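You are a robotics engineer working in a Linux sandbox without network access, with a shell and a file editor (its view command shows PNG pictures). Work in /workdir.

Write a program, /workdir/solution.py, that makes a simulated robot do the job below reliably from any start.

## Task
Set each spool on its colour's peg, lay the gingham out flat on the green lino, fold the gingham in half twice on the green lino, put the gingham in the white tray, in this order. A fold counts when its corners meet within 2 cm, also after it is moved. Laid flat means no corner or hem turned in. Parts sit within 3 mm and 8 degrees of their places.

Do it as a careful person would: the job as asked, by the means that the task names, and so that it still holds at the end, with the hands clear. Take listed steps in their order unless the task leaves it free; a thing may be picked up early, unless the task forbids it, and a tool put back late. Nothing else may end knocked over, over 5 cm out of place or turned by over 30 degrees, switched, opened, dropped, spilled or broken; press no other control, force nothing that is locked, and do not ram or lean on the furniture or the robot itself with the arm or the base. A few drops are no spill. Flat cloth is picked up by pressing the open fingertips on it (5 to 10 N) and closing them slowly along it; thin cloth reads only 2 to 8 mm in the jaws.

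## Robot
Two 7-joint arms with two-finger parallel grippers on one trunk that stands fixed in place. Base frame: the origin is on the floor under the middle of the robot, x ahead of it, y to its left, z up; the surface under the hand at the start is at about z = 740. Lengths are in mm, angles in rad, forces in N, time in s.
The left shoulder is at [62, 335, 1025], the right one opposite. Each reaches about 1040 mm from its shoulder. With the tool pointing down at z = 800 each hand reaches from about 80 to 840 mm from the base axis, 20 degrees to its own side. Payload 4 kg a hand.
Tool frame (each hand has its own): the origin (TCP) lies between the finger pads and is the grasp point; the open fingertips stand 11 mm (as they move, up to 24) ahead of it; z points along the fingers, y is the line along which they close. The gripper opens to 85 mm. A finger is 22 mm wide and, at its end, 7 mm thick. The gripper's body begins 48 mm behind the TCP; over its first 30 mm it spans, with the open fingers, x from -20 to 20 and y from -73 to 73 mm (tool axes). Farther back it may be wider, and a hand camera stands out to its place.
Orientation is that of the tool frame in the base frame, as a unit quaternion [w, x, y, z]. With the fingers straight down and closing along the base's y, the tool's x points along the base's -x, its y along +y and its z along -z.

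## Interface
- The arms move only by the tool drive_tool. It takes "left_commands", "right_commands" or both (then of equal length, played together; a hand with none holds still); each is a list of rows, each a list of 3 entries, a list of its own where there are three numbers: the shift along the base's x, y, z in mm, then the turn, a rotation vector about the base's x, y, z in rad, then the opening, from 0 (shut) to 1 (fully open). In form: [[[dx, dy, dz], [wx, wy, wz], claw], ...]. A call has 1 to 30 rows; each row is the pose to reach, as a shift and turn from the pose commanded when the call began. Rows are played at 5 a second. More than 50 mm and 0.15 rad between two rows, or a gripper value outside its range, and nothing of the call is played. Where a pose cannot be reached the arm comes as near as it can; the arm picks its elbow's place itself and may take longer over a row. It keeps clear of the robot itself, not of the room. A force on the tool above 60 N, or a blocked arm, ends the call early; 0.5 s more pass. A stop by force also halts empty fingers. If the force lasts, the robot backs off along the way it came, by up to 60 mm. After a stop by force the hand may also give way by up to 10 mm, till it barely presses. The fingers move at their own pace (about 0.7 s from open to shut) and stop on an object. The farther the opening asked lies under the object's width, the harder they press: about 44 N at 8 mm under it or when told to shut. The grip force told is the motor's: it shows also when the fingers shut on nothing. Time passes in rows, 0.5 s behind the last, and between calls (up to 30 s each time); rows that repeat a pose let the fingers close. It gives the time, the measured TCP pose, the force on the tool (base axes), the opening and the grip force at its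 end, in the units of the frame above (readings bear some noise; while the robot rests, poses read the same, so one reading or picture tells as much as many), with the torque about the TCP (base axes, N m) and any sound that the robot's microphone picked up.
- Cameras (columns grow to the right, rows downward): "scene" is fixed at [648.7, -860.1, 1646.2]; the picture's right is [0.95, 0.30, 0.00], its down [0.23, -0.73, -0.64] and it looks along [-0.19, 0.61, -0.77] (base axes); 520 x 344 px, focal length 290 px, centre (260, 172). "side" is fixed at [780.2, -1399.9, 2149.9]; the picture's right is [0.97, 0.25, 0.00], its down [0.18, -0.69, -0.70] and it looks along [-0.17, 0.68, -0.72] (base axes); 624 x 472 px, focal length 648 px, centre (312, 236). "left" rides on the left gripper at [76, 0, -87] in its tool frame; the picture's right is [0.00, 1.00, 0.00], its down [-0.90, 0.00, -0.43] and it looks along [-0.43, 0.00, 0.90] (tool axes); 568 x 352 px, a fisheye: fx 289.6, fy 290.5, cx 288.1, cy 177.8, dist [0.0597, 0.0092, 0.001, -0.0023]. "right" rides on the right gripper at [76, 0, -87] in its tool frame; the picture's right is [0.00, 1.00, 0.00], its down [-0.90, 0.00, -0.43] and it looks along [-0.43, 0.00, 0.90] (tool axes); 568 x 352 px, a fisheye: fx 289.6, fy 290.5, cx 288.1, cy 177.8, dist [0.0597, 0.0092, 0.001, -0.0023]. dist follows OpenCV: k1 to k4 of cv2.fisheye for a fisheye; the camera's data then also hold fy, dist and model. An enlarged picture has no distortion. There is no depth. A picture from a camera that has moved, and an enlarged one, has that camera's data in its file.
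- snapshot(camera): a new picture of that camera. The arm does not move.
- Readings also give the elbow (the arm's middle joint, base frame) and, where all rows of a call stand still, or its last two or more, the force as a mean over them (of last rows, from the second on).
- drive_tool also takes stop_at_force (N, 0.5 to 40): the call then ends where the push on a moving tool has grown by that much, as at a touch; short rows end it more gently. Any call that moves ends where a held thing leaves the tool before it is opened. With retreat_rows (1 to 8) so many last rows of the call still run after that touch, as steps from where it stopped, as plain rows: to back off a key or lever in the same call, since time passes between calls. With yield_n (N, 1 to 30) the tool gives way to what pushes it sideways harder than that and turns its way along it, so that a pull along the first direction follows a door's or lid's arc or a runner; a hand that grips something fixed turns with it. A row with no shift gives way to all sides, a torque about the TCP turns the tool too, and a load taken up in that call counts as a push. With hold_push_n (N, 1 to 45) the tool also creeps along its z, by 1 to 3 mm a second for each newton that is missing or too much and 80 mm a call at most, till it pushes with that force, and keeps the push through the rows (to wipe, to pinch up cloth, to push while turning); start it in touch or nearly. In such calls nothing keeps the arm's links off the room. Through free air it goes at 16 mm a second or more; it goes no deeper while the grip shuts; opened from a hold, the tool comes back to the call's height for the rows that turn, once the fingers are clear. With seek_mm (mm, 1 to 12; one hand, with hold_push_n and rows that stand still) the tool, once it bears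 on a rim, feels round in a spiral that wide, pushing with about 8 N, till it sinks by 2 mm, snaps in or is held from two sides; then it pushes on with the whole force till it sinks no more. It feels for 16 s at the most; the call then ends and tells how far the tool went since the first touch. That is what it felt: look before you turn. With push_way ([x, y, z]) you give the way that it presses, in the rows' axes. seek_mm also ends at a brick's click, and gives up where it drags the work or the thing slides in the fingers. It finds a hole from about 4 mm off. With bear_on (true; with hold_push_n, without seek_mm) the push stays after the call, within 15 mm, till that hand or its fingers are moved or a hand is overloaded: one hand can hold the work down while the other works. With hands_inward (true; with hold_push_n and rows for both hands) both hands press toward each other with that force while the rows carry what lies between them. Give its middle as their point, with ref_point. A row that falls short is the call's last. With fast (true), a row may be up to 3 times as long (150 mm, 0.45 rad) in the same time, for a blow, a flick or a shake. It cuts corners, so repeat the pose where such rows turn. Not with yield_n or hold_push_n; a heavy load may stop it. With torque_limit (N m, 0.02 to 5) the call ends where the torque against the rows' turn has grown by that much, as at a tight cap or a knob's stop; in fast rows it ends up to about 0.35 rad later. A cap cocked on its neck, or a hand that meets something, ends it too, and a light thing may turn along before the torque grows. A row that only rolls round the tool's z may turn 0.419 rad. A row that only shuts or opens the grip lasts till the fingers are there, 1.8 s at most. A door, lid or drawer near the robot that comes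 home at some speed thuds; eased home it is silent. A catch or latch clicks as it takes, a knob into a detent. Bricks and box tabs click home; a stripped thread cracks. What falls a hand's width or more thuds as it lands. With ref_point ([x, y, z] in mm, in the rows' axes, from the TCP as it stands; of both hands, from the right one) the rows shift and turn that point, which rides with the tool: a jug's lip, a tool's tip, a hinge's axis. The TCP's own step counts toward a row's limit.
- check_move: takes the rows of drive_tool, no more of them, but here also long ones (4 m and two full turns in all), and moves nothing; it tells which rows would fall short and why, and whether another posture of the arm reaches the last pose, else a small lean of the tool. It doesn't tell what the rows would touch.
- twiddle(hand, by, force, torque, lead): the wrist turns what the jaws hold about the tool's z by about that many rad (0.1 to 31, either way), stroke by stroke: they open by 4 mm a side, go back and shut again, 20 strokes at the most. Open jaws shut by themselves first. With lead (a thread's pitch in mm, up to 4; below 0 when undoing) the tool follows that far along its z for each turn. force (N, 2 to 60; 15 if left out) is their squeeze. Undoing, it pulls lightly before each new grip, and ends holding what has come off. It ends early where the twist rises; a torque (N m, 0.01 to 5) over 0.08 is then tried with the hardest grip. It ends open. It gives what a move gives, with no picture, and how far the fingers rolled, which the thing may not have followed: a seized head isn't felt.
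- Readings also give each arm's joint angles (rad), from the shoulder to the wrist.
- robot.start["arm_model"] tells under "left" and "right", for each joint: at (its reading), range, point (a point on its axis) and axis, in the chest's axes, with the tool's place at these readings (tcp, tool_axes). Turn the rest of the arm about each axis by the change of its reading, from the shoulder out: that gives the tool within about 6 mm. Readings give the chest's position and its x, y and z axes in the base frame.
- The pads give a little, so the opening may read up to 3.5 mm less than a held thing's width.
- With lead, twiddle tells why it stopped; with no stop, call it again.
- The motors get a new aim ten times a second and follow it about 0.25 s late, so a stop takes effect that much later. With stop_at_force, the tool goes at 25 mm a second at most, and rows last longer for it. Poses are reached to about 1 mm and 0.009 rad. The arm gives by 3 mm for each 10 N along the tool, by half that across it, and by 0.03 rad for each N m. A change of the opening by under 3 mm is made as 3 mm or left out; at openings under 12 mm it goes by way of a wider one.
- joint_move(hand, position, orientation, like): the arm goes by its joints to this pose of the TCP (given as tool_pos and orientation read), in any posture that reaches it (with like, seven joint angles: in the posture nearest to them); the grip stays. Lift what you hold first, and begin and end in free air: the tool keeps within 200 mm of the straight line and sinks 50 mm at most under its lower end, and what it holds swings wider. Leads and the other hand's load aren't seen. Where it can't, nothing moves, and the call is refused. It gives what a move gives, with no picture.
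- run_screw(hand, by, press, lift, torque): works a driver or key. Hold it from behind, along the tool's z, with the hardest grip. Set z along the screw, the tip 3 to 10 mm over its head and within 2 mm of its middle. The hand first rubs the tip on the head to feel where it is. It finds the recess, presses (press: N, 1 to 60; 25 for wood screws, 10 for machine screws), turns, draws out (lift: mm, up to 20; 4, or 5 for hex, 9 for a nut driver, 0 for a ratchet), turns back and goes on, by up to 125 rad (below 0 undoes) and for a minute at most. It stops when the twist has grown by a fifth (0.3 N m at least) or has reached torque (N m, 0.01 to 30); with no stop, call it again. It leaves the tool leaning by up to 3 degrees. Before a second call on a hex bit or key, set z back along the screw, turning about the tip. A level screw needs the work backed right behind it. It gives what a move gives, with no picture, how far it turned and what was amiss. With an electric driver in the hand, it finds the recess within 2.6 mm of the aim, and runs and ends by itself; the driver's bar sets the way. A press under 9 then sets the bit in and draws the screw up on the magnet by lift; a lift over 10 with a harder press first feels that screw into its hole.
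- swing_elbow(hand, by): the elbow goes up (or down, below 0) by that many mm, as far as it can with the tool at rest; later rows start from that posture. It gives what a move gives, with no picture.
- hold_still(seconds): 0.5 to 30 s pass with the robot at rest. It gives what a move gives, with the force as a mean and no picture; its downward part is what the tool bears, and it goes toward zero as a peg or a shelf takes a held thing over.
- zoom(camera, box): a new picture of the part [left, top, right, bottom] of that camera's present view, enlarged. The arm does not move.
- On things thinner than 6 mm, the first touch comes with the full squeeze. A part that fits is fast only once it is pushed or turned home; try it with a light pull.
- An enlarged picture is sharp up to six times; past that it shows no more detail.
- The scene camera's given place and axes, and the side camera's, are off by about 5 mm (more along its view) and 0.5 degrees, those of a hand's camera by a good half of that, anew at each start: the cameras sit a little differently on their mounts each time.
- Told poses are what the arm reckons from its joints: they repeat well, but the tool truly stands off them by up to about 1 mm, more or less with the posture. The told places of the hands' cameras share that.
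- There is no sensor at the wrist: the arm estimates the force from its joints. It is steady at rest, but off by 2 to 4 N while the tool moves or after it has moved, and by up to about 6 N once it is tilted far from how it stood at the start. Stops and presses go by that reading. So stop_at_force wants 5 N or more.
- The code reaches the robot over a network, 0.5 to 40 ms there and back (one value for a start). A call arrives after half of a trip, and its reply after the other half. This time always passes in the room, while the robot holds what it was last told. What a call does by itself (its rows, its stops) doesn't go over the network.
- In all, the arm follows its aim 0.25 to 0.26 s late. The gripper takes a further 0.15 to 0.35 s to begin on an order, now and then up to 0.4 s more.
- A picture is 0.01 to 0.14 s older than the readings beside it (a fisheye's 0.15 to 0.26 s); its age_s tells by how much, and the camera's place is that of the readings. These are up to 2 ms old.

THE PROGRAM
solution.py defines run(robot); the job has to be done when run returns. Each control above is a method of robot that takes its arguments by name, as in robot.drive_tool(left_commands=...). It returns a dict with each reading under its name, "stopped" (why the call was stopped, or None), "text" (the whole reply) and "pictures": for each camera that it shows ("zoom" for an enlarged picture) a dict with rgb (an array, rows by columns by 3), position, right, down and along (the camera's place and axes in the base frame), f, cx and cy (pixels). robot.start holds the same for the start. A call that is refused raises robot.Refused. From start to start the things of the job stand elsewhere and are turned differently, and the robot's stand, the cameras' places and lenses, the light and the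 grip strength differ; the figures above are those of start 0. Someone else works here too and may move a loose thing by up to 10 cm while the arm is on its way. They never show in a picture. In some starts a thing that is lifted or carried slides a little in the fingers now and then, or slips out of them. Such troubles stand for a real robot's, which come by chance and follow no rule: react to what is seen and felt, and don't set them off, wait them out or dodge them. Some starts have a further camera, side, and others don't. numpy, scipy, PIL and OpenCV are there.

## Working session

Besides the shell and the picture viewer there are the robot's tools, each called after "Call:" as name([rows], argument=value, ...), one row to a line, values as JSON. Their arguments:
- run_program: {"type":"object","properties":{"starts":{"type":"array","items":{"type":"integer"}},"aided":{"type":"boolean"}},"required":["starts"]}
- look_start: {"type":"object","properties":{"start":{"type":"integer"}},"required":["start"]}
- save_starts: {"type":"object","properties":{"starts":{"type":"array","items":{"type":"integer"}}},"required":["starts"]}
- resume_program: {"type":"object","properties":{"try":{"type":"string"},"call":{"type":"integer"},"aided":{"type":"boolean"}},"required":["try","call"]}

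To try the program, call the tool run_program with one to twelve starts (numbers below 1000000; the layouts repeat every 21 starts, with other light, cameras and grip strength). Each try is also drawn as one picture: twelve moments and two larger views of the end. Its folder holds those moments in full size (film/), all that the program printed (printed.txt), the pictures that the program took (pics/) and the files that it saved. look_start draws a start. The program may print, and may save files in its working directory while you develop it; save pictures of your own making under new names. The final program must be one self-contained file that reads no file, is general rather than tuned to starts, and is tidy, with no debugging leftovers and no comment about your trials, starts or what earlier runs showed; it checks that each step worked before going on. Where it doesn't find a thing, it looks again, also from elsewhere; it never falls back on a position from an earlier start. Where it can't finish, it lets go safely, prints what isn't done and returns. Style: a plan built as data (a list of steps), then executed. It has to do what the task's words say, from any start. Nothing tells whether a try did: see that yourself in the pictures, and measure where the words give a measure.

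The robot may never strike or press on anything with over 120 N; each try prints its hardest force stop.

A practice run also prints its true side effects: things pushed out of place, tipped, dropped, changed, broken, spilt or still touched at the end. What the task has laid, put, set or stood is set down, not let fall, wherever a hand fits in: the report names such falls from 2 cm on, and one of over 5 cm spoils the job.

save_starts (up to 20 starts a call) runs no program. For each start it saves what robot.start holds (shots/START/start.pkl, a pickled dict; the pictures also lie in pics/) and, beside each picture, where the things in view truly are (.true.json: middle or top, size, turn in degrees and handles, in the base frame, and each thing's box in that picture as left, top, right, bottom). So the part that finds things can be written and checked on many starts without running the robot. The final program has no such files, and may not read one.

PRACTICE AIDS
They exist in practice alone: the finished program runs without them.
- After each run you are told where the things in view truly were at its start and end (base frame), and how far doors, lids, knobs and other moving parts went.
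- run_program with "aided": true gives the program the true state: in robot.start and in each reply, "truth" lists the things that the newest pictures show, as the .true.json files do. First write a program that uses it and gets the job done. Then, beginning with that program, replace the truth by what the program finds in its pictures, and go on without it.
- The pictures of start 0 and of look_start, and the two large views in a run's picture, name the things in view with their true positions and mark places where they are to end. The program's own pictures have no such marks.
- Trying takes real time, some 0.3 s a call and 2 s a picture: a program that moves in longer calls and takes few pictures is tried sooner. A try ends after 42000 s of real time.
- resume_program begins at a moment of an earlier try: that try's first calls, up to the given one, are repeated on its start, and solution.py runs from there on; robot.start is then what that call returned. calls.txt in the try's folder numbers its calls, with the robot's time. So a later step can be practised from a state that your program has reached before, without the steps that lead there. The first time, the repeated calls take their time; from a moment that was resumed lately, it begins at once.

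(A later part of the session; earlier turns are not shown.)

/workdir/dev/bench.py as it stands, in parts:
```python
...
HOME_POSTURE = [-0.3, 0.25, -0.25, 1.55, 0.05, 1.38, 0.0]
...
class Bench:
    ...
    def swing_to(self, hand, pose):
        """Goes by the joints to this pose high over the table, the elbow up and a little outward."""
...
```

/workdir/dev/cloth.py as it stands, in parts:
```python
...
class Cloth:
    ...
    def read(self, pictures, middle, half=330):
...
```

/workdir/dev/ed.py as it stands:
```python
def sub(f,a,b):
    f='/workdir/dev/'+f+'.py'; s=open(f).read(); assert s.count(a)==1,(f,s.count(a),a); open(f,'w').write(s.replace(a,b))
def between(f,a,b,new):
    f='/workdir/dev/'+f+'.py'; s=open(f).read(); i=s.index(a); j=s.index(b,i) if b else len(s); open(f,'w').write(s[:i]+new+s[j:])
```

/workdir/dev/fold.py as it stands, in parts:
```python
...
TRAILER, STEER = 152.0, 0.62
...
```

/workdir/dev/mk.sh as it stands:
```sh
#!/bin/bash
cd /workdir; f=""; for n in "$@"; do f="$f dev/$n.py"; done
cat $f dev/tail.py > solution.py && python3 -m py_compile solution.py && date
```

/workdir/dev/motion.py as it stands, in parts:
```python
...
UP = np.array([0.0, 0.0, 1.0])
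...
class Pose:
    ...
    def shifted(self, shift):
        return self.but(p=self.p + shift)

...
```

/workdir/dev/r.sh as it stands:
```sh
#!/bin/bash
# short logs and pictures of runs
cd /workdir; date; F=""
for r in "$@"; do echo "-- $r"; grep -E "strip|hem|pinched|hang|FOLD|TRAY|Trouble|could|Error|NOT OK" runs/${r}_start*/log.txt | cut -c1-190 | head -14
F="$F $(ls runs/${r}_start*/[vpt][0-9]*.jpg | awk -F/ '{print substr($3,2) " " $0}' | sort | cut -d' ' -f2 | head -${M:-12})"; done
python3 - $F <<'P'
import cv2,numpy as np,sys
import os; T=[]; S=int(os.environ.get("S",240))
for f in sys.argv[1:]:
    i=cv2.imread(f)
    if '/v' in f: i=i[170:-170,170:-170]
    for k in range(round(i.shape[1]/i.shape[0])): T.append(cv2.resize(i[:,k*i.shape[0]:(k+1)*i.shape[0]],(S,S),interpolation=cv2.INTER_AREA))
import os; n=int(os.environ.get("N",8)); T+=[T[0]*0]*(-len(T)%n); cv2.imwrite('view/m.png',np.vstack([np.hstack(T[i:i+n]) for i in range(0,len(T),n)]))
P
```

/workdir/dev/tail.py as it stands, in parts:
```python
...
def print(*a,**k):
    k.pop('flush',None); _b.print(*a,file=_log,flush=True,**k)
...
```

```bash
cd /workdir; cat dev/fold.py
```

```text
# ---------------------------------------------------------------- folding

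FOLD_X, FOLD_DRAG, FOLD_WIDTH, FOLD_STROKE = 365.0, 330.0, 44.0, 20.0
EDGE_WIDTH, EDGE_DEPTH, EDGE_TILT = 32.0, 4.0, 0.17
CORNER_ALONG, CORNER_DEPTH = 14.0, 28.0
CORNER_FALL = np.array([8.0, 32.0])
TRAILER, STEER = 152.0, 0.62


def fingertips(pose):
    return pose.p + tip_ahead(0) * pose.axes[:, 2]


def by_fingertips(point, yaw, lean=(0.0, 0.0), hand=None):
    """The pose with the shut fingertips at this point; for a given hand, leaning as that one needs to reach it."""
    pose = Pose(point, yaw, lean, 0)
    pose = pose.shifted(point - fingertips(pose))
    pose = reachable(hand, pose) if hand else pose
    return pose.shifted(point - fingertips(pose))


def meeting_point(lines):
    """The point nearest to these lines, each a point and a way, and how far it is from them."""
    flats = [np.eye(3) - np.outer(way, way) for _, way in lines]
    point = np.linalg.solve(sum(flats), sum(flat @ start for flat, (start, _) in zip(flats, lines)))
    return point, max(norm(flat @ (point - start)) for flat, (start, _) in zip(flats, lines))


def tow_path(hitch, facing, goal, way):
    """The places and headings of a towed cloth's front that bring it to the goal, heading about that way."""
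    path = []
    while (goal - hitch) @ way > 1 and len(path) < 60:
        axle = hitch - TRAILER * toward(facing)
        aim = goal + ((axle - goal) @ way + 110) * way
        steer = np.clip(3 * wrap(heading(aim - axle) - facing), -STEER, STEER)
        step = min(15.0, (goal - hitch) @ way + 1)
        hitch, facing = hitch + step * toward(facing + steer), facing + step * np.sin(steer) / TRAILER
        path.append((hitch, facing, (goal - hitch) @ way))
    return path


class Folder:
    """Folds the cloth twice and tows it into the tray."""

    def __init__(self, cloth, tray):
        self.cloth, self.tray, self.bench, self.arms = cloth, tray, cloth.bench, cloth.arms
        self.fold_way = self.depth = self.breadth = None

    def plan_fold(self, way):
        """Notes where the new fold is to face and how large the cloth should be then."""
        sheet = self.cloth.sheet
        self.fold_way, self.depth, self.breadth = way, sheet.extent(way).mean() / 2, sheet.extent(across(way)).mean()

    def check_fold(self, outline):
        """Layers that do not lie on each other make the outline larger than half the cloth."""
        self.cloth.sheet = sheet = Sheet(outline)
        deeper, broader = sheet.extent(self.fold_way) - self.depth, sheet.extent(across(self.fold_way)) - self.breadth
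        state(f"FOLD deeper {deeper} broader {broader} flaw {sheet.flaw:.1f} miss {miss()}")  # dev
        if abs(deeper).max() > 14 or abs(broader).max() > 18 or sheet.flaw > 15:
            raise Trouble("the corners do not meet")

    def take_middle(self):
        """Pinches both ends of the stripe's edge that runs across the middle of the cloth."""
        cloth, bench = self.cloth, self.bench
        ends = dict(zip(HANDS, cloth.sheet.edge_middles(toward(np.pi / 2))[::2]))
        span = ends["left"] - ends["right"]
        way, inward = across(unit(span)), {hand: -side_of(hand) * unit(span) for hand in HANDS}
        wave = 1j * np.sign(stripes(cloth.view, ends["right"], way, unit(span), norm(span) - 4).imag)

        def pose(hand):
            return over_table(ends[hand] + FROM_HEM * inward[hand], heading(span) + np.pi * (hand == "right"), FOLD_WIDTH)

        bench.travel_both({hand: pose(hand).shifted(52 * UP).but(width=FULL_OPENING) for hand in HANDS})
        for hand in HANDS:
            view = Map([bench.picture(hand, FINGERTIPS)], TABLE + 2, ends[hand], 60, 0.5)
            seen = stripes(view, ends[hand], way, inward[hand], 4 + CHECK)
            print("  middle off", round(np.angle(seen / wave) / (2 * np.pi) * CHECK, 1), round(abs(seen), 3))  # dev
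            ends[hand] = ends[hand] + np.angle(seen / wave) / (2 * np.pi) * CHECK * way
        cloth.pinch({hand: pose(hand) for hand in HANDS})

    def fold_once(self):
        """Lifts the cloth by the middles of its side hems till both halves hang, and lays it down toward the robot."""
        cloth, arms = self.cloth, self.arms
        self.plan_fold(toward(np.pi))
        self.take_middle()
        left, right = (fingertips(arms.pose(hand))[:2] for hand in HANDS)
        gap, end = norm(left - right) + 1, np.array([FOLD_X, cloth.place[1]])

        def stage(xy, height, line=np.pi / 2):
            return {hand: by_fingertips(at(xy + side_of(hand) * gap / 2 * toward(line), TABLE + height),
                                        line + np.pi * (hand == "right"), hand=hand) for hand in HANDS}

        cloth.move_abreast([stage((left + right) / 2, height, heading(left - right)) for height in (98, self.depth + 13)] +
                           [stage(end + [FOLD_DRAG, 0], self.depth + 13)], step=30)
        arms.rest(1.0)
        state("hang")  # dev
        cloth.check_hold(HANDS)
        way_down = ((FOLD_DRAG, self.depth - 12), (0.65 * FOLD_DRAG, self.depth - 45), (60, 26), (35, 11), (FOLD_STROKE - 5, 8))
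        cloth.move_abreast([stage(end + [back, 0], height) for back, height in way_down], step=25)
        arms.grip({hand: 34 for hand in HANDS})
        cloth.press(HANDS, 3)
        cloth.bear({hand: [arms.pose(hand).shifted([-FOLD_STROKE, 0, 0])] for hand in HANDS}, 3)
        arms.move({hand: [arms.pose(hand).shifted([-8, 0, rise]) for rise in (20, 60)] for hand in HANDS}, step=15)
        self.check_fold(cloth.inspect(end + [self.depth / 2, 0])[0])

    def take_fold(self, hand, place, way, yaw):
        """Pinches a fold that faces that way: the outer finger sweeps it against the inner one."""
        pose = over_table(place + (22 * EDGE_TILT - EDGE_DEPTH) * way, yaw, EDGE_WIDTH).but(lean=-EDGE_TILT * way)
        return self.cloth.gather({hand: reachable(hand, pose.shifted(8 * UP))}, creep=at(-0.42 * EDGE_WIDTH * way, 0))

    def lift_end(self):
        """Lifts the right end of the fold with the left hand till the two hems of that end hang free."""
        cloth, sheet = self.cloth, self.cloth.sheet
        self.bench.park("right")
        for _ in range(3):
            end, other_end = (sheet.corners[np.argmin(sheet.corners @ [1, side])] for side in (1, -1))
            along = unit(other_end - end)
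            if self.take_fold("left", end + 13 * along, across(along), heading(along)):
                break
            self.arms.grip({"left": FULL_OPENING})
            sheet = Sheet(cloth.inspect(sheet.middle)[0])
        cloth.check_hold(["left"])
        inward = max(20, cloth.strip[0] + 110 - end[1])
        way_up = [(end + [0.3 * height, min(0.4 * height, inward + 25)], height) for height in (80, 160, 215)]
        self.bench.go("left", *[by_fingertips(at(xy, TABLE + height), np.pi / 2, (0, -height / 700), "left")
                                for xy, height in way_up + [(end + [75, inward], 222)]], step=20)

    def lino_view(self, picture, z, middle, allowed):
        """The outline of the largest patch that hides the lino about there, where the places are allowed."""
        view = Map([picture], z, middle, 100)
        patch = view.seen & (view.warmth > 0.11) & (self.bench.table.at(self.cloth.wood, view.xy) < 0.5) & allowed(view.xy)
        outlines = view.outlines(view.grown(view.grown(patch, -1.5), 1.5))
        top(view, outlines[:1])  # dev
        if not outlines or area(outlines[0]) < 30 ** 2:
            raise Trouble("the gingham's corner is not in sight")
        return view, outlines[0]

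    def sight_line(self, hand, guess):
        """The line of sight from a hand's camera to the corner that hangs about there, pointing to the tray."""
        picture = self.bench.picture(hand, WIDE)
        rim = picture.onto(at((guess[0], self.cloth.strip[0] + 6), TRAY_RIM), TABLE)[1]
        outline = self.lino_view(picture, TABLE, picture.onto(guess, TABLE) + [0, 30], lambda xy: xy[..., 1] > rim)[1]
        tip = outline[outline[:, 1] < outline[:, 1].min() + 3].mean(0)
        return picture.eye, unit(at(tip, TABLE) - picture.eye)

    def take_corner(self):
        """Shuts the right hand on the two corners that hang from the left one; tells how far apart the holds are."""
        bench, arms = self.bench, self.arms
        held = fingertips(arms.pose("left"))
        corner = held + [-10, -60, -160]
        pose = by_fingertips(corner, np.pi + 1.45, 1.2 * toward(1.45)).but(width=FULL_OPENING)
        ahead = pose.axes[:, 2]
        wait = pose.shifted(-110 * ahead)
        bench.swing_to("right", wait.shifted(100 * UP))
        for _ in range(3):
            bench.go("right", wait)
            self.cloth.check_hold(["left"])
            seen, miss_by = meeting_point([self.sight_line(hand, corner) for hand in HANDS])
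            state(f"K seen {seen} guess off {seen - corner} rays {miss_by:.1f} len {norm(held - seen):.0f}")  # dev
            if miss_by > 10 or norm(seen - corner) > 70:
                continue
            place = seen + CORNER_ALONG * unit(held - seen)
            grip = pose.shifted(place + CORNER_DEPTH * ahead - corner)
            bench.go("right", grip.shifted(-55 * ahead), grip, step=20)
            arms.grip({"right": 0})
            state("pinched K"); peek(bench, ["right"], FINGERTIPS)  # dev
            if self.cloth.holds(["right"]):
                return norm(held - place) - 2
            arms.grip({"right": FULL_OPENING})
        raise Trouble("the hanging corners could not be taken")

    def turn_over(self, gap):
        """Carries the held end over the other one and lays its corners on those that it sees there."""
        cloth, arms = self.cloth, self.arms

        def stage(xy, height, turned, tilt, inward=toward(np.pi)):
            turn = wrap(heading(inward) - np.pi)
            return {"left": by_fingertips(at(xy + gap * inward, TABLE + height), np.pi / 2 + turned * np.pi + turn,
                                          (0.45 - 0.1 * turned, 0), "left"),
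                    "right": by_fingertips(at(xy, TABLE + height), 2 * np.pi + turn, (-0.25 * np.sin(turned * np.pi), tilt), "right")}

        now = {hand: arms.pose(hand) for hand in HANDS}
        start = np.array([FOLD_X + 15 + gap, fingertips(now["left"])[1]])
        level, spans, stages = stage(start, 170, 0.1, 0.5), [norm(fingertips(now["right"]) - fingertips(now["left"])), gap], []
        for t in (0.25, 0.5, 0.75, 1):
            left, right = (now[hand].blend(level[hand], t) for hand in HANDS)
            span = fingertips(right) - fingertips(left)
            stages.append({"left": left, "right": right.shifted(np.interp(t, [0, 1], spans) * unit(span) - span)})
        cloth.move_abreast(stages + [stage(start - [0, 30], 145, 0.1, 0.5)], step=25)
        state("hem level")  # dev
        cloth.check_hold(HANDS)
        way_over = ((20, 135, 0.35, 0.2), (90, 135, 0.55, 0.0), (145, 95, 0.8, -0.2))
        cloth.move_abreast([stage(start + [0, ahead], *rest) for ahead, *rest in way_over], step=20)
        cloth.check_hold(HANDS)
        view, outline = self.lino_view(self.bench.picture("right", WIDE), TABLE + 4, start + [-20, 230],
                                       lambda xy: xy[..., 1] > start[1] + 165)
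        corner = max(find_corners(view, outline), key=lambda corner: corner.xy.sum())
        inward = corner.hem_toward(corner.xy - [100, 0]).along
        state(f"K+ seen {corner.xy} q {corner.quality:.2f} from start {corner.xy - start} inward {np.degrees(wrap(heading(inward) - np.pi)):.1f}")  # dev
        if norm(corner.xy - start - [10, 240]) > 60 or inward[0] > -0.9:
            raise Trouble("the lower corners are out of place")
        back = across(inward)
        end = corner.xy + CORNER_FALL @ [inward, back]
        cloth.move_abreast([stage(end + short * back, height, 1, -0.2, inward) for short, height in ((30, 48), (8, 22), (0, 13))],
                           step=15)
        state(f"laid {miss()} {fingertips(arms.pose('right'))}")  # dev
        arms.grip({hand: 24 for hand in HANDS})
        arms.move({hand: [arms.pose(hand).shifted(at(out * way, rise)) for out, rise in ((20, 2), (30, 25), (30, 60))]
                   for hand, way in zip(HANDS, (0.8 * inward, -back))}, step=12)
        self.fold_way = back
        return corner.xy + self.breadth / 2 * inward + self.depth / 2 * back

    def fold_twice(self):
        """Takes the right end of the folded cloth by its two corners and lays it on the left end."""
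        self.plan_fold(toward(-np.pi / 2))
        self.lift_end()
        near = self.turn_over(self.take_corner())
        self.bench.go_home()
        self.check_fold(self.find_square(near))

    def find_square(self, near):
        """The outline of the folded cloth that lies about there, on the lino or in the tray."""
        tray = self.tray
        self.bench.park("left")
        view = Map([self.bench.look("right", near, 400, box=WIDE)], TABLE + 6, near, 230)
        in_tray, at_tray = (view.box(tray.middle, tray.way, half, half) for half in (TRAY_INSIDE, TRAY_HALF + 22))
        white = np.percentile(view.saturation[in_tray & view.seen], 25) if (in_tray & view.seen).any() else 0
        cloth = view.gingham((self.bench.table.at(self.cloth.wood, view.xy) > 0.5) & ~in_tray)
        cloth &= ~at_tray | (view.saturation > white + 0.11)
        outlines = view.outlines(view.grown(view.grown(view.grown(view.grown(cloth, -2), 10), -20), 12))
        top(view, outlines[:1])  # dev
        if not outlines or area(outlines[0]) < 100 ** 2:
            raise Trouble("the folded gingham is not where it was")
        return view.outlines(view.filled(hull(view.xy[cloth & view.grown(view.filled(outlines[0]), 5)])))[0]

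    def tow(self):
        """Takes the folded cloth by the middle of its second fold and draws it over the rim into the tray."""
        hand, arms, tray = "right", self.arms, self.tray
        front, rear = self.cloth.sheet.edge_middles(self.fold_way)[::2]
        facing = heading(front - rear)
        path = tow_path(front - EDGE_DEPTH * toward(facing), facing, tray.middle + (self.depth / 2 - 10) * tray.way, tray.way)
        if not path:
            raise Trouble("the gingham lies askew on the tray")
        roll = min(np.pi / 2 * np.arange(-5, 6, 2), key=lambda r: max(abs(f + r - mid_yaw(hand, p)) for p, f, _ in path))
        if self.take_fold(hand, front, toward(facing), facing + roll):
            peek(self.bench, [hand]); state(f"hitched {miss()}")  # dev
            arms.go(hand, *[Pose(at(p, TABLE + min(np.interp(left, [0, 25, 70], [34, 50, 74]), 54 + 3 * i)), f + roll, width=0)
                            for i, (p, f, left) in enumerate(path)])
        end = arms.pose(hand)
        self.fold_way = toward(end.yaw - roll)
        arms.grip({hand: 34})
        arms.go(hand, *[arms.pose(hand).shifted(at(8 * self.fold_way, rise)) for rise in (25, 70)], step=20)
        return end.p[:2] - self.depth / 2 * self.fold_way

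    def put_away(self):
        near = self.cloth.sheet.middle
        for _ in range(5):
            self.tray.find()
            outline = self.find_square(near)
            self.check_fold(outline)
            state(f"TRAY over {self.tray.overhang(outline):.0f}")  # dev
            if self.tray.overhang(outline) < 0:
                return
            near = self.tow()
        raise Trouble("the gingham is not inside the tray")
```

```bash
cd /workdir; grep -n "NOT OK" runs/204_start8/log.txt | tail -2 | cut -c1-900; tail -n 12 runs/204_start8/calls.txt | cut -c1-400; S=300 N=5 M=12 dev/r.sh 204 > /dev/null
```

```text
17:[73 t362]   NOT OK {'left': (array([371., -14., 858.]), 4.08, array([0.4, 0. ]), array([373., -69., 898.]), 3.3, [1.26, 0.513, 0.204, 1.789, 0.403, 0.695, -1.541]), 'right': (array([540., -10., 858.]), 6.28, array([-0.1, -0.2]), array([541., -76., 899.]), 6.29, [3.061, -1.264, 1.604, 1.101, 1.054, 1.789, 2.077])} None ['right hand out of reach, approached as far as the arm can: row 11 (row 11: joint 1 at its end (1 is at the shoulder); short by 8.0 mm and 0.017 rad)']
172 342.6 s drive_tool
173 347.7 s joint_move
174 348.8 s drive_tool
175 349.8 s hold_still
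176 349.8 s zoom
177 350.9 s hold_still
178 350.9 s zoom
179 352.8 s drive_tool
180 354.6 s drive_tool
181 354.6 s zoom
182 359.5 s drive_tool
183 362.2 s drive_tool
```

```bash
cd /workdir; cat dev/motion.py; cat dev/e81.py | head -150
```

```text
import collections
import contextlib
import itertools

import cv2
import numpy as np
from scipy.spatial.transform import Rotation

HANDS = ("left", "right")
SHOULDER = {"left": np.array([62.0, 335.0, 1025.0]), "right": np.array([62.0, -335.0, 1025.0])}
UPPER_ARM, FOREARM, HAND_LENGTH = 421.0, 314.0, 310.0
FULL_OPENING = 85.0
DOWN = np.diag([-1.0, 1.0, -1.0])
CAMERA_AT = np.array([76.0, 0.0, -87.0])
UP = np.array([0.0, 0.0, 1.0])


def norm(v):
    return float(np.linalg.norm(v))


def unit(v):
    v = np.asarray(v, float)
    return v / max(norm(v), 1e-9)


def at(xy, z):
    return np.array([xy[0], xy[1], z], float)


def heading(v):
    return float(np.arctan2(v[1], v[0]))


def toward(angle):
    return np.array([np.cos(angle), np.sin(angle)])


def across(v):
    return np.array([-v[1], v[0]], float)


def wrap(angle, period=2 * np.pi):
    return (angle + period / 2) % period - period / 2


def rotation(vector):
    return Rotation.from_rotvec(vector).as_matrix()


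def other(hand):
    return HANDS[hand == "left"]


def side_of(hand):
    return np.sign(SHOULDER[hand][1])


def tip_ahead(width):
    """How far the fingertips stand ahead of the TCP at this opening."""
    return float(np.sqrt(57.15 ** 2 - (width / 2 - 4.9) ** 2) - 32.8)


class Pose:
    """A hand's place, its yaw (not wrapped), the way and angle its tips lean, and its opening."""

    def __init__(self, p, yaw, lean=(0.0, 0.0), width=FULL_OPENING):
        self.p, self.yaw = np.array(p, float), float(yaw)
        self.lean, self.width = np.array(lean, float), float(width)

    @property
    def axes(self):
        return rotation([self.lean[1], -self.lean[0], 0]) @ rotation([0, 0, self.yaw]) @ DOWN

    def but(self, **changes):
        return Pose(**{**vars(self), **changes})

    def shifted(self, shift):
        return self.but(p=self.p + shift)

    def blend(self, goal, t):
        return Pose(**{k: v + t * (vars(goal)[k] - v) for k, v in vars(self).items()})


def split_axes(axes):
    """The yaw and lean of a tool frame."""
    z = axes[:, 2]
    lean = unit(z[:2]) * np.arccos(np.clip(-z[2], -1, 1))
    upright = rotation([lean[1], -lean[0], 0]).T @ axes
    return heading(-upright[:, 0]), lean


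def mid_yaw(hand, p):
    """The yaw at which the wrist's last joint stands in the middle of its range."""
    return heading(np.asarray(p)[:2] - SHOULDER[hand][:2]) + np.pi


def easy_yaw(hand, p, yaw, period=np.pi):
    """Of the yaws that are alike, the one that leaves the wrist most room."""
    middle = mid_yaw(hand, p)
    return middle + wrap(yaw - middle, period)


def in_reach(hand, pose, margin=30.0):
    z = pose.axes[:, 2]
    arm = pose.p - HAND_LENGTH * z - SHOULDER[hand]
    d = norm(arm)
    if not 265 < d < UPPER_ARM + FOREARM - margin:
        return False
    along = (d * d + UPPER_ARM ** 2 - FOREARM ** 2) / (2 * d)
    elbow = along * arm / d + np.sqrt(UPPER_ARM ** 2 - along ** 2) * unit(UP - arm * arm[2] / d ** 2)
    return unit(arm - elbow) @ z > np.cos(1.9)


def reachable(hand, pose):
    """The pose, with the tips leaning away from the shoulder as far as the arm needs."""
    outward = unit(pose.p[:2] - SHOULDER[hand][:2])
    for angle in np.arange(0, 1.3, 0.03):
        trial = pose.but(lean=pose.lean + angle * outward)
        if in_reach(hand, trial):
            return trial
    return pose


class Arms:
    """Moves the hands through absolute poses."""

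    def __init__(self, robot):
        self.robot, self.last = robot, robot.start
        self.asked = {h: 0.0 if self.last[h + "_finger_force"] > 5 else self.opening(h) for h in HANDS}

    def opening(self, hand):
        return min(float(self.last[hand + "_gripper_width"]), FULL_OPENING)

    def force(self, hand):
        return np.array(self.last[hand + "_force"], float)

    def pose(self, hand):
        w, x, y, z = self.last[hand + "_orientation"]
        yaw, lean = split_axes(Rotation.from_quat([x, y, z, w]).as_matrix())
        p = self.last[hand + "_tool_pos"]
        roll = self.last[hand + "_joint angles"][6] * (1 if hand == "left" else -1)
        guess = mid_yaw(hand, p) - roll
        return Pose(p, guess + wrap(yaw - guess), lean, self.asked[hand])

    def move(self, paths, step=45.0, turn=0.14, **options):
        """Takes each hand through its list of poses; the lists are equally long and played together."""
        now = {h: self.pose(h) for h in paths}
        rows = {h: [] for h in paths}
        for goals in zip(*paths.values()):
            legs = [(now[h], goal) for h, goal in zip(paths, goals)]
            count = max(self.rows_needed(a, b, step, turn) for a, b in legs)
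            for h, (a, b) in zip(paths, legs):
                rows[h] += [a.blend(b, (i + 1) / count) for i in range(count)]
                now[h] = b
        for first in range(0, len(next(iter(rows.values()))), 30):
            part = {h: rows[h][first:first + 30] for h in paths}
            self.last = self.robot.drive_tool(**{h + "_commands": self.encode(h, part[h]) for h in paths}, **options)
            self.asked.update({h: part[h][-1].width for h in paths})
            if self.last["stopped"]:
                return False
            if "hold_push_n" not in options and any(norm(self.pose(h).p - part[h][-1].p) > 8 for h in paths):
                return False
        return True

    @staticmethod
    def rows_needed(a, b, step, turn):
        tilt, roll = norm(b.lean - a.lean), abs(b.yaw - a.yaw)
        upright = max(norm(a.lean), norm(b.lean)) < 0.5
        angle = np.hypot(tilt, roll) * 1.05 if upright else tilt + roll
        return int(max(1, np.ceil(norm(b.p - a.p) / step), np.ceil(angle / turn)))

    def encode(self, hand, poses):
        base = self.pose(hand)
        return [[(q.p - base.p).tolist(), Rotation.from_matrix(q.axes @ base.axes.T).as_rotvec().tolist(),
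                 float(np.clip(q.width / FULL_OPENING, 0, 1))] for q in poses]

    def go(self, hand, *poses, **options):
        return self.move({hand: poses}, **options)

    def grip(self, widths):
        self.move({h: [self.pose(h).but(width=w)] for h, w in widths.items()})

    def rest(self, seconds=0.5):
        self.last = self.robot.hold_still(seconds=seconds)
def tip(q): return q.p+tip_ahead(0)*q.axes[:,2]
def by_tip(p,yaw,lean,w=0):
    q=Pose((0,0,0),yaw,lean,w); return q.but(p=np.array(p,float)-tip_ahead(0)*q.axes[:,2])
def run(robot):
    global GL; GL=()
    B,A,C,F=setup(robot); P=dict(lift=(110,55,228),psi=1.4,deep=24,up=14,top=135,back=70,c=0,endz=13,ll=.45,rl=.25,et=.2,stop=0); P.update(VAR.get(RUN,{})); print(P)
    S=see(B,C,420.); M=min(S.corners,key=lambda c:c[0]+c[1]); way=np.array([-1.,0]); print('M',M)
    B.park('right')
    hitch=M-4*way+[0,13]
    pose=over_table(hitch+22*TOW_TILT*way,np.pi/2,32).but(lean=-TOW_TILT*way).shifted(8*UP)
    C.gather({'left':pose},creep=at(-.42*32*way,0))
    dx,dy,z=P['lift']; psi=P['psi']; tilt=1.2
    B.go('left',*[Pose(at(M+[t*dx,t*dy+13],TABLE+h*z),np.pi/2,(0,0),0) for t,h in ((.2,.45),(.55,.75),(1,1))],step=20)
    guess=at(M+[dx-5,dy-55],TABLE+z-175)
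    wait=by_tip(guess,psi+np.pi,tilt*toward(psi),85); B.swing_to('right',wait.shifted(at(-70*toward(psi),150))); B.go('right',wait.shifted(-110*wait.axes[:,2])); A.rest(); state('hem up'); eye(B,'right'); print(A.last['right_joint angles'])
    T=TC(); K=T[np.argsort(T[:,1])[:2]].mean(0); m=tip(A.pose('left')); hem=unit(m-K); print('K',K,K-guess,'hem',hem,norm(m-K))
    grip=by_tip(K+P['up']*hem+P['deep']*wait.axes[:,2],wait.yaw,wait.lean,85)
    B.go('right',grip.shifted(-55*grip.axes[:,2]),grip,step=20); eye(B,'right',FINGERTIPS); A.grip({'right':0}); state('pinched K'); eye(B,'right',FINGERTIPS)
    k=tip(grip)-11*grip.axes[:,2]; gap=norm(m-k)-2; print('gap',gap)
    if P['stop']==1: return
    xs=M[0]+20; yl=M[1]+dy+10
    def stage(y,z,f,rt):
        return {'left':by_tip((xs,y,TABLE+z),np.pi/2+f*np.pi,(P['ll'],0)),'right':by_tip((xs+gap,y,TABLE+z),2*np.pi,(-P['rl']*np.sin(np.pi*f),rt))}
    lev=stage(yl,170,.1,.5); now={h:A.pose(h) for h in HANDS}; st=[]
    for t in (.25,.5,.75,1):
        l=now['left'].blend(lev['left'],t); r=now['right'].blend(lev['right'],t); d=tip(r)-tip(l); r=r.shifted(unit(d)*(gap+(1-t)*(norm(tip(grip)-m)-gap))-d); st.append({'left':l,'right':r})
    C.move_abreast(st,step=25); A.rest(); state('hem level'); GL=('side',); glance(B,M+[80,150],220); print(A.last['right_joint angles'],A.last['left_joint angles'])
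    C.move_abreast([stage(yl-P['back'],P['top']-20,.1,.5)],step=20); A.rest(); state('hem back'); glance(B,M+[80,150],220)
    def goal():
        T=TC(); return T[np.argsort(-T[:,1])[:2]].mean(0)
    G=goal(); yf=G[1]-178
    C.move_abreast([stage(yf-40,P['top'],.35,.2),stage(yf+30,P['top'],.55,0),stage(yf+85,P['top']-40,.8,-P['et'])],step=20); A.rest(); state('hem over'); eye(B,'right'); eye(B,'left'); glance(B,M+[80,220],220)
    T=TC(); G=T[np.argsort(T[:,2])[:2]].mean(0); xs=G[0]-P['up']-gap; ye=G[1]-P['deep']+P['c']; print('G',G)
    C.move_abreast([stage(ye-30,48,1,-P['et']),stage(ye-8,22,1,-P['et']),stage(ye,P['endz'],1,-P['et'])],step=15); A.rest(); state(f'laid {miss()}'); eye(B,'right',FINGERTIPS); eye(B,'left',FINGERTIPS)
    A.grip({h:24 for h in HANDS}); state(f'hem open {miss()}')
    A.move({'left':[A.pose('left').shifted([-d,0,z]) for d,z in ((18,2),(25,25),(25,60))],'right':[A.pose('right').shifted([0,d,z]) for d,z in ((22,2),(32,25),(32,60))]},step=12); state(f'FOLD {miss()}')
    B.go_home(); c=G[:2]-90; top(Map([B.look('right',c,330,box=WIDE)],TABLE+8,c,130,.5))
VAR={}
```

```bash
cd /workdir; cat dev/bench.py; grep -v "^\[" runs/203_start8/log.txt | cut -c1-250 | head -30
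```

```text
# ---------------------------------------------------------------- the hands at the table

LOOK_LEAN = 0.245
CLEAR_Z = TABLE + 125
HOME_POSTURE = [-0.3, 0.25, -0.25, 1.55, 0.05, 1.38, 0.0]


class Trouble(Exception):
    """A move or a grip did not go as it should."""


def hand_shape(pose):
    """Balls (x, y, z, radius) that fill the hand."""
    half, tip = pose.width / 2, tip_ahead(pose.width)
    finger = [(x, half + 4.5, tip - back, 4.5) for x in (-7, 0, 7) for back in (4.5, 12)]
    finger += [(x, half + 8, tip - back, 8) for x in (-4, 4) for back in (22, 34)]
    finger += [(0, half + 16, -28, 16), (0, 25 + half / 2, -55, 22)]
    body = [(0, 0, -70, 25), (0, 0, -105, 45), (0, 0, -150, 48), (0, 0, -200, 48), (0, 0, -260, 50),
            (76, 0, -98, 28), (50, 0, -125, 28), (-45, 0, -135, 26)]
    balls = np.concatenate([finger, np.array(finger) * [1, -1, 1, 1], body])
    return np.column_stack([pose.p + balls[:, :3] @ pose.axes.T, balls[:, 3]])


def clearance(view, levels, pose):
    """The hand's least distance from the things in levels, which maps a height to the distance from those that high."""
    balls, least = hand_shape(pose), 1e3
    for height, distance in levels.items():
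        over = np.maximum(balls[:, 2] - height, 0)
        low = over < balls[:, 3]
        if low.any():
            least = min(least, (view.at(distance, balls[low, :2]) - np.sqrt(balls[low, 3] ** 2 - over[low] ** 2)).min())
    return least


def eye_pose(hand, xy, height, yaw=None, width=FULL_OPENING):
    """The pose in which the hand's camera looks down on this place from that height over the table."""
    yaw = mid_yaw(hand, xy) if yaw is None else easy_yaw(hand, xy, yaw)
    pose = Pose((0, 0, 0), yaw, -LOOK_LEAN * toward(yaw), width)
    pose = pose.but(p=at(xy, TABLE + height) - pose.axes @ CAMERA_AT)
    wrist = pose.p - HAND_LENGTH * pose.axes[:, 2] - SHOULDER[hand]
    return pose.shifted(unit(wrist) * (np.clip(norm(wrist), 285, 690) - norm(wrist)))


def parked(hand):
    place = np.array([400.0, side_of(hand) * 480, TABLE + 330])
    return Pose(place, mid_yaw(hand, place))


class Bench:
    """The robot's hands and cameras, and what they have seen of the table."""

    def __init__(self, robot):
        self.robot, self.arms = robot, Arms(robot)
        self.offsets, self.gains = {hand: np.zeros(3) for hand in HANDS}, {}
        self.overview, self.table = [], None

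    def move(self, paths, **options):
        if not self.arms.move(paths, **options):
            raise Trouble(self.arms.last["stopped"] or "a pose is out of reach")

    def go(self, hand, *poses, **options):
        self.move({hand: poses}, **options)

    def travel(self, hand, goal, height=CLEAR_Z):
        """Goes to the goal by a way that stays over what is on the table."""
        now = self.arms.pose(hand)
        rise, fall = (pose.but(p=at(pose.p, max(pose.p[2], height))) for pose in (now, goal))
        steps = [rise] if now.p[2] < height - 5 else []
        steps += [within_reach(hand, rise.blend(fall, t)) for t in (0.25, 0.5, 0.75)] + [fall]
        if goal.p[2] < height:
            steps += [fall.blend(goal, t) for t in (0.4, 0.7, 0.88, 1)]
        self.go(hand, *steps)

    def travel_both(self, goals):
        """Takes the hands to their goals together, over what is on the table."""
        paths = {}
        for hand, goal in goals.items():
            rise, fall = (pose.but(p=at(pose.p, max(pose.p[2], CLEAR_Z))) for pose in (self.arms.pose(hand), goal))
            paths[hand] = [within_reach(hand, rise.blend(fall, t)) for t in (0, 0.25, 0.5, 0.75)]
            paths[hand] += [fall, fall.blend(goal, 0.5), fall.blend(goal, 0.85), goal]
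        self.move(paths)

    def picture(self, hand, box=ABOVE_FINGERS):
        self.arms.rest()
        shot = self.robot.zoom(camera=hand, box=list(box))["pictures"]["zoom"]
        if hand not in self.gains:
            self.gains[hand] = white_balance(shot["rgb"])
        return Picture(shot, self.offsets[hand], self.gains[hand])

    def look(self, hand, xy, height, yaw=None, box=ABOVE_FINGERS):
        self.travel(hand, eye_pose(hand, xy, height, yaw))
        return self.picture(hand, box)

    def park(self, hand):
        """Takes the hand out of the other one's way."""
        if norm(self.arms.pose(hand).p - parked(hand).p) > 20:
            self.travel(hand, parked(hand))

    def lift_clear(self, hand):
        """Raises the hand well over everything on the table, its fingers pointing down."""
        now = self.arms.pose(hand)
        if now.p[2] < TABLE + 240:
            first = now.but(p=now.p + 45 * UP, lean=now.lean * min(1, 0.8 / max(norm(now.lean), 0.1)))
            middle = mid_yaw(hand, now.p)
            high = Pose(at(now.p, TABLE + 260), np.clip(now.yaw, middle - 2, middle + 2), width=now.width)
            self.arms.go(hand, first, reachable(hand, within_reach(hand, high)))

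    def swing_to(self, hand, pose):
        """Goes by the joints to this pose high over the table, the elbow up and a little outward."""
        self.lift_clear(hand)
        x, y, z, w = Rotation.from_matrix(pose.axes).as_quat()
        try:
            self.arms.last = self.robot.joint_move(hand=hand, position=pose.p.tolist(), orientation=[w, x, y, z],
                                                   like=HOME_POSTURE)
        except self.robot.Refused as refusal:  # dev2
            print(stamp(), "REFUSED", hand, pose.p, str(refusal)[:300])  # dev
            self.arms.go(hand, pose)

    def go_home(self):
        for hand in HANDS:
            self.lift_clear(hand)
        for hand in sorted(HANDS, key=lambda h: self.arms.pose(h).p[0]):
            self.swing_to(hand, parked(hand))

    def untwist(self):
        """Goes home if an arm has worked itself into a twisted posture."""
        for hand in HANDS:
            _, shoulder, upper_arm, _, forearm, wrist, _ = self.arms.last[hand + "_joint angles"]
            if max(abs(upper_arm), abs(forearm)) > 1.2 or wrist < 0 or shoulder < -0.45:
                print(stamp(), "untwist", hand, self.arms.last[hand + "_joint angles"])  # dev
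                return self.go_home()

    def look_with_both(self, places, height):
        """A wide picture from each hand, the cameras on the inner side."""
        self.travel_both({hand: eye_pose(hand, xy, height, np.pi / 2 + np.pi * (hand == "right"))
                          for hand, xy in zip(HANDS, places)})
        return [self.picture(hand, WIDE) for hand in HANDS]

    def survey(self):
        """Looks the whole table over and finds the lino."""
        self.map_table(self.look_with_both(((530, 330), (530, -230)), 500) +
                       self.look_with_both(((530, 50), (530, -510)), 500))

    def get_ready(self):
        self.go_home()
        self.survey()
        self.calibrate()

    def calibrate(self):
        """Measures where the hands' cameras sit, against bare lino."""
        for hand in HANDS:
            self.park(other(hand))
            reach = np.linalg.norm(self.table.xy - SHOULDER[hand][:2], axis=-1)
            aim = self.free_place(self.table, (480, 0), (reach < 570) & (self.table.xy[..., 0] > 380)) + [60, 0]
            self.travel(hand, Pose(at(aim, TABLE + 130), easy_yaw(hand, aim, np.pi, 2 * np.pi)))
            self.offsets[hand] = camera_offset(self.picture(hand, FINGERTIPS))
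        for hand, picture in zip(itertools.cycle(HANDS), self.overview):
            picture.eye = picture.eye + self.offsets[hand] @ picture.axes
        self.map_table(self.overview)
        self.park("right")

    def map_table(self, pictures):
        self.overview, self.table = pictures, Map(pictures, TABLE, (540, -85), np.array([400, 640]), 2.0)
        view = self.table
        patches = [patch for patch in view.outlines(view.grown(view.grown(view.lino, -8), 8)) if area(patch) > 60 ** 2]
        if not patches or area(patches[0]) < 300 ** 2:
            raise Trouble("the green lino is not in sight")
        self.lino = view.filled(cv2.boxPoints(cv2.minAreaRect(np.vstack(patches).astype(np.float32))))

    def on_lino(self, xy, margin=0.0):
        return self.table.at(self.table.grown(self.lino, margin), xy) > 0.5

    def free_place(self, view, near, allowed, ignored=False):
        """A place on the lino with plenty of room round it, drawn toward near."""
        bare = view.grown(view.grown(view.lino | ignored, 3), -3) & self.on_lino(view.xy)
        merit = np.minimum(view.distance(~bare), 130) - 0.15 * np.linalg.norm(view.xy - near, axis=-1)
        return view.xy[np.unravel_index(np.where(allowed, merit, -1e4).argmax(), merit.shape)]


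def within_reach(hand, pose):
    """The pose, raised if that takes the wrist far enough from the shoulder."""
    wrist = pose.p - HAND_LENGTH * pose.axes[:, 2] - SHOULDER[hand]
    return pose.shifted(UP * max(np.sqrt(max(275 ** 2 - wrist[:2] @ wrist[:2], 0)) - wrist[2], 0) * (norm(wrist) < 275))
{'lift': (110, 55, 228), 'psi': 1.4, 'deep': 24, 'up': 14, 'top': 135, 'back': 70, 'c': 0, 'endz': 13, 'll': 0.45, 'rl': 0.25, 'et': 0.2, 'stop': 0}
M [ 331.3 -223.5]
K [ 412.5 -185.   776. ] [-23.8  38.5 -17. ] hem [0.2 0.2 1. ] 172.73604917728449
gap 159.44814816571022
G [501.5  53.  745. ]
```

View /workdir/view/m.png

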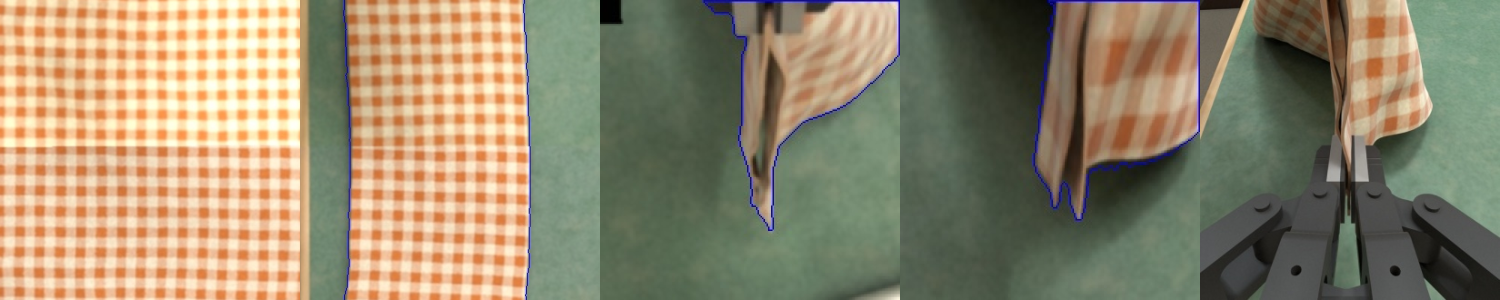

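```bash
cd /workdir; cut -c1-260 runs/203_start8/log.txt | head -40; cat dev/log.py | head -80; ls dev
```

```text
{'lift': (110, 55, 228), 'psi': 1.4, 'deep': 24, 'up': 14, 'top': 135, 'back': 70, 'c': 0, 'endz': 13, 'll': 0.45, 'rl': 0.25, 'et': 0.2, 'stop': 0}
[[331.0, -223.0], [524.0, -230.0], [517.0, 133.0], [327.0, 125.0]]
M [ 331.3 -223.5]
[12 t355] pinched l[345, -210, 790] w2.8 [[508, 131, 742], [513, -227, 741], [516, -230, 742], [513, 124, 748]] 0.49
[16 t366] hem up l[441, -156, 968] w2.8 [[492, 97, 742], [409, -177, 774], [416, -193, 778], [497, 91, 748]] 0.28
[-1.471, 1.515, -1.22, 1.88, 0.258, 0.925, 1.742]
K [ 412.5 -185.   776. ] [-23.8  38.5 -17. ] hem [0.2 0.2 1. ] 172.73604917728449
[20 t370] pinched K l[441, -156, 968] w2.8 r[415, -183, 790] w2.4 [[492, 97, 742], [415, -179, 774], [414, -190, 778], [497, 91, 748]] 0.27
gap 159.44814816571022
[23 t376] hem level l[341, -158, 932] w2.8 r[512, -170, 931] w2.4 [[491, 78, 742], [526, -166, 921], [524, -170, 931], [496, 71, 748]] 0.34
[-0.663, 1.084, -1.48, 1.614, 0.686, 1.141, 2.342] [0.953, 0.674, -0.55, 1.492, 0.881, 1.138, -0.55]
[26 t379] hem back l[341, -229, 876] w2.8 r[512, -240, 877] w2.4 [[499, 57, 742], [526, -236, 867], [524, -240, 877], [504, 49, 748]] 0.4
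[29 t384] hem over l[341, -40, 857] w3.2 r[515, -36, 858] w2.4 [[499, 57, 742], [528, -38, 848], [525, -35, 858], [504, 49, 748]] 0.27
G [501.5  53.  745. ]
[34 t387] laid [11, 11, 29, 35, 40, 45] l[318, 29, 774] w3.2 r[487, 34, 777] w2.4 [[496, 61, 742], [501, 31, 768], [497, 34, 778], [500, 53, 749]] 0.25
[37 t388] hem open [11, 14, 35, 43, 43, 48] l[318, 29, 774] w24.4 r[487, 34, 776] w23.6 [[497, 61, 741], [493, 38, 777], [481, 43, 783], [502, 53, 747]] 0.26
[38 t389]   NOT OK {'left': (array([292.,  29., 834.]), 4.71, array([ 0.5, -0. ]), array([304.,  29., 776.]), 4.71, [1.677, 0.719, 0.637, 2.3, 0.267, 0.056, -3.039]), 'right': (array([487.,  66., 836.]), 6.28, array([-0. , -0.2]), array([487.,  56., 779.]), 6.
[38 t389] FOLD [8, 9, 13, 17, 22, 23] l[304, 29, 776] w24.4 r[487, 56, 779] w23.6 [[497, 60, 742], [499, 54, 753], [487, 63, 761], [502, 53, 746]] 0.26

import time, pickle
np.set_printoptions(precision=1,suppress=True,linewidth=170)
TRUTH={}; LIMIT=[1e9]
class Spy:
    def __init__(self,robot): self.r=robot; self.start=robot.start; self.Refused=robot.Refused; self.n=0; self.keep(robot.start)
    def keep(self,r):
        for t in r.get('truth') or []: TRUTH[t['name']]=t
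        if 'clock' in r: TRUTH['clock']=r['clock']
        for h in HANDS:
            if h+'_elbow' in r and r[h+'_elbow'][2]<960: print(stamp(),'ELBOW',h,r[h+'_elbow'])
        return r
    def __getattr__(self,k):
        f=getattr(self.r,k)
        def g(**kw):
            if TRUTH.get('clock',0)>LIMIT[0]: raise SystemExit
            self.n+=1; TRUTH['call']=self.n; return self.keep(f(**kw))
        return g
def stamp(): return f"[{TRUTH.get('call',0)} t{TRUTH.get('clock',0):.0f}]"
def note(S,spool,grasp,room):
    T=[(norm(np.array(t['centre'][:2])-spool.xy),n,t) for n,t in TRUTH.items() if 'spool' in n]
    tr=''
    if T: _,n,t=min(T); tr=f"{n[:5]} T{t['tilt']} z{t['centre'][2]} err{spool.xy-t['centre'][:2]}"
    print(stamp(),'spool',spool.xy,None if spool.axis is None else round(np.degrees(heading(spool.axis))),tr,grasp.use,'yaw',round(grasp.pose.yaw,2),'lean',grasp.lean,'w',grasp.width,'room',round(room,1))
_move=Arms.move
def _m(self,paths,**kw):
    ok=_move(self,paths,**kw)
    if not ok and not ('stop_at_force' in kw and self.last['stopped'] and 'as much as' in self.last['stopped']):
        print(stamp(),'  NOT OK',{h:(np.round(p[-1].p),round(p[-1].yaw,2),np.round(p[-1].lean,2),np.round(self.pose(h).p),round(self.pose(h).yaw,2),self.last[h+'_joint angles']) for h,p in paths.items()},str(self.last['stopped'])[:160],[l[:200] for l in self.last['text'].split('\n') if not l.startswith(('left_','right_','chest','clock')) and 'joints allow' not in l][:2])
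    return ok
Arms.move=_m
all.sh
base.py
bench.py
cal.py
cal2.py
cal3.py
cast.py
clog.py
cloth.py
cloth_v1.py
cloth_v2.py
cloth_v3.py
cs.py
ctx.sh
curl.py
dbg.py
e1.py
e10.py
e11.py
e12.py
e13.py
e14.py
e15.py
e16.py
e17.py
e18.py
e19.py
e2.py
e20.py
e21.py
e23.py
e24.py
e25.py
e26.py
e27.py
e28.py
e29.py
e3.py
e30.py
e31.py
e32.py
e33.py
e34.py
e35.py
e36.py
e37.py
e38.py
e39.py
e4.py
e40.py
e41.py
e42.py
e43.py
e44.py
e45.py
e46.py
e47.py
e48.py
e49.py
e5.py
e50.py
e51.py
e52.py
e53.py
e54.py
e55.py
e56.py
e57.py
e58.py
e59.py
e6.py
e60.py
e61.py
e62.py
e63.py
e64.py
e65.py
e66.py
e67.py
e68.py
e69.py
e7.py
e70.py
e71.py
e72.py
e73.py
e74.py
e75.py
e76.py
e77.py
e78.py
e79.py
e8.py
e80.py
e81.py
e82.py
e9.py
ears.py
ed.py
fine.py
fk.py
fold.py
fold_v1.py
fold_v2.py
fold_v3.py
fold_v4.py
fold_v5.py
fold_v6.py
fold_v7.py
fold_v8.py
full.py
h.py
held.py
k.py
lay.py
log.py
mk.sh
mont.py
motion.py
noS.py
pj.py
plan.py
pp.py
r.sh
res.sh
rough.py
see.py
seecloth.py
seecloth_v1.py
seq.py
show.sh
spools.py
sum.py
t1.py
t2.py
t3.py
t4.py
t5.py
t6.py
t7.py
tail.py
towsim.py
tray.py
varpics.py
w.py
x.py
y.py
z.py
```

```bash
cd /workdir; python3 - <<'E'
exec(open('dev/ed.py').read())
sub('bench','def swing_to(self, hand, pose):\n        """Goes by the joints to this pose high over the table, the elbow up and a little outward."""','def swing_to(self, hand, pose, posture=HOME_POSTURE):\n        """Goes by the joints to this pose high over the table, in about that posture."""')
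sub('bench','like=HOME_POSTURE)','like=posture)')
sub('fold','TRAILER, STEER =','SIDEWAYS_POSTURE = [-1.2, 1.3, -1.2, 1.9, 0.25, 0.9, 1.7]\nTRAILER, STEER =')
sub('fold','bench.swing_to("right", wait.shifted(100 * UP))','bench.swing_to("right", wait.shifted(100 * UP), SIDEWAYS_POSTURE)\n        print("  joints", arms.last["right_joint angles"])  # dev')
E
cat dev/e82.py; cat dev/full.py; cat dev/all.sh; dev/all.sh e82
```

```text
def run(robot):
    global GL; GL=()
    B=begin(robot,3000); l,r,p=KNOWN[os.getcwd().split('start')[-1]]; B.offsets={'left':np.array(l),'right':np.array(r)}
    B.arms.rest(); B.survey(); S=Spools(B); B.park('right'); S.find_stand()
    T=Tray(B); C=Cloth(B,S,T); F=Folder(C,T); C.make_room()
    cf=F.check_fold
    def soft(o):
        try: cf(o)
        except Trouble: print('REJECT')
    F.check_fold=soft
    if TC()[:,0].max()>600:
        C.sheet=Sheet(C.find()[0]); state(f'flat {C.sheet.sides}'); F.fold_once()
    else:
        C.sheet=Sheet(C.inspect(np.array([440.,-47]))[0]); state(f'strip {C.sheet.sides}')
    F.fold_twice(); F.put_away()

SKIP=(); LIM=1000
def dev_plan(robot,plan):
    B=CUR['B']=plan[0].act.__self__; B.robot=B.arms.robot=Spy(robot); LIMIT[0]=LIM
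    if 1 in SKIP: plan[1]=plan[1]._replace(act=plan[1].act.__self__.find_stand)
    return [s for i,s in enumerate(plan) if i==1 or i not in SKIP]
def miss():
    if 'gingham' not in TRUTH: return ''
    T=TC(); D=np.linalg.norm(T[:,None]-T[None],axis=-1); return np.round(np.sort(D[np.triu_indices(4,1)])).astype(int).tolist()
def top(view,outlines=()):
    im=np.ascontiguousarray(view.rgb[:,:,::-1].clip(0,255).astype(np.uint8))
    for o in outlines: cv2.polylines(im,[np.round((o-view.origin)/view.grain).astype(np.int32)],True,(255,0,0),1)
    cv2.imwrite(f"t{TRUTH.get('call',0):03d}.jpg",im[::-1])
def peek(B,hands=HANDS,box=(204,130,372,298)):
    cv2.imwrite(f"p{TRUTH.get('call',0):03d}.jpg",np.hstack([cv2.resize(B.robot.zoom(camera=h,box=list(box))['pictures']['zoom']['rgb'][:,:,::-1],(330,330),interpolation=cv2.INTER_AREA) for h in hands]))
def glance(B,xy,half=170):
    if not GL: return
    for cam in GL:
        s=CAMS[cam]; d=at(xy,TABLE+30)-s['position']; u=np.array([d@s['right'],d@s['down']])/(d@s['along'])*s['f']+[s['cx'],s['cy']]; r=half*s['f']/(d@s['along'])
        cv2.imwrite(f"p{TRUTH.get('call',0):03d}.jpg",cv2.resize(B.robot.zoom(camera=cam,box=[int(v) for v in (*(u-r),*(u+r))])['pictures']['zoom']['rgb'][:,:,::-1],(330,330),interpolation=cv2.INTER_AREA))
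GL=()
CAMS={'side':dict(position=np.array([780.2,-1399.9,2149.9]),right=np.array([.97,.25,0]),down=np.array([.18,-.69,-.70]),along=np.array([-.17,.68,-.72]),f=648,cx=312,cy=236)}
DY={}
def uv(way):
    if 'gingham' not in TRUTH: return ''
    T=TC()[:,:2]; T=T-T.mean(0); return 'u',np.round(T@-way).astype(int).tolist(),'v',np.round(T@across(-way)*-1).astype(int).tolist()
STOPDROP=[0]
def stop_if_dropped():
    if STOPDROP[0] and 'gingham' in TRUTH and (STOPDROP[0]>1 or np.ptp(TC()[:,2])>28): raise SystemExit
#!/bin/bash
/workdir/dev/mk.sh motion see seecloth bench spools tray cloth fold plan log clog x full "$@"
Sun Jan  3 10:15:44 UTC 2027
```

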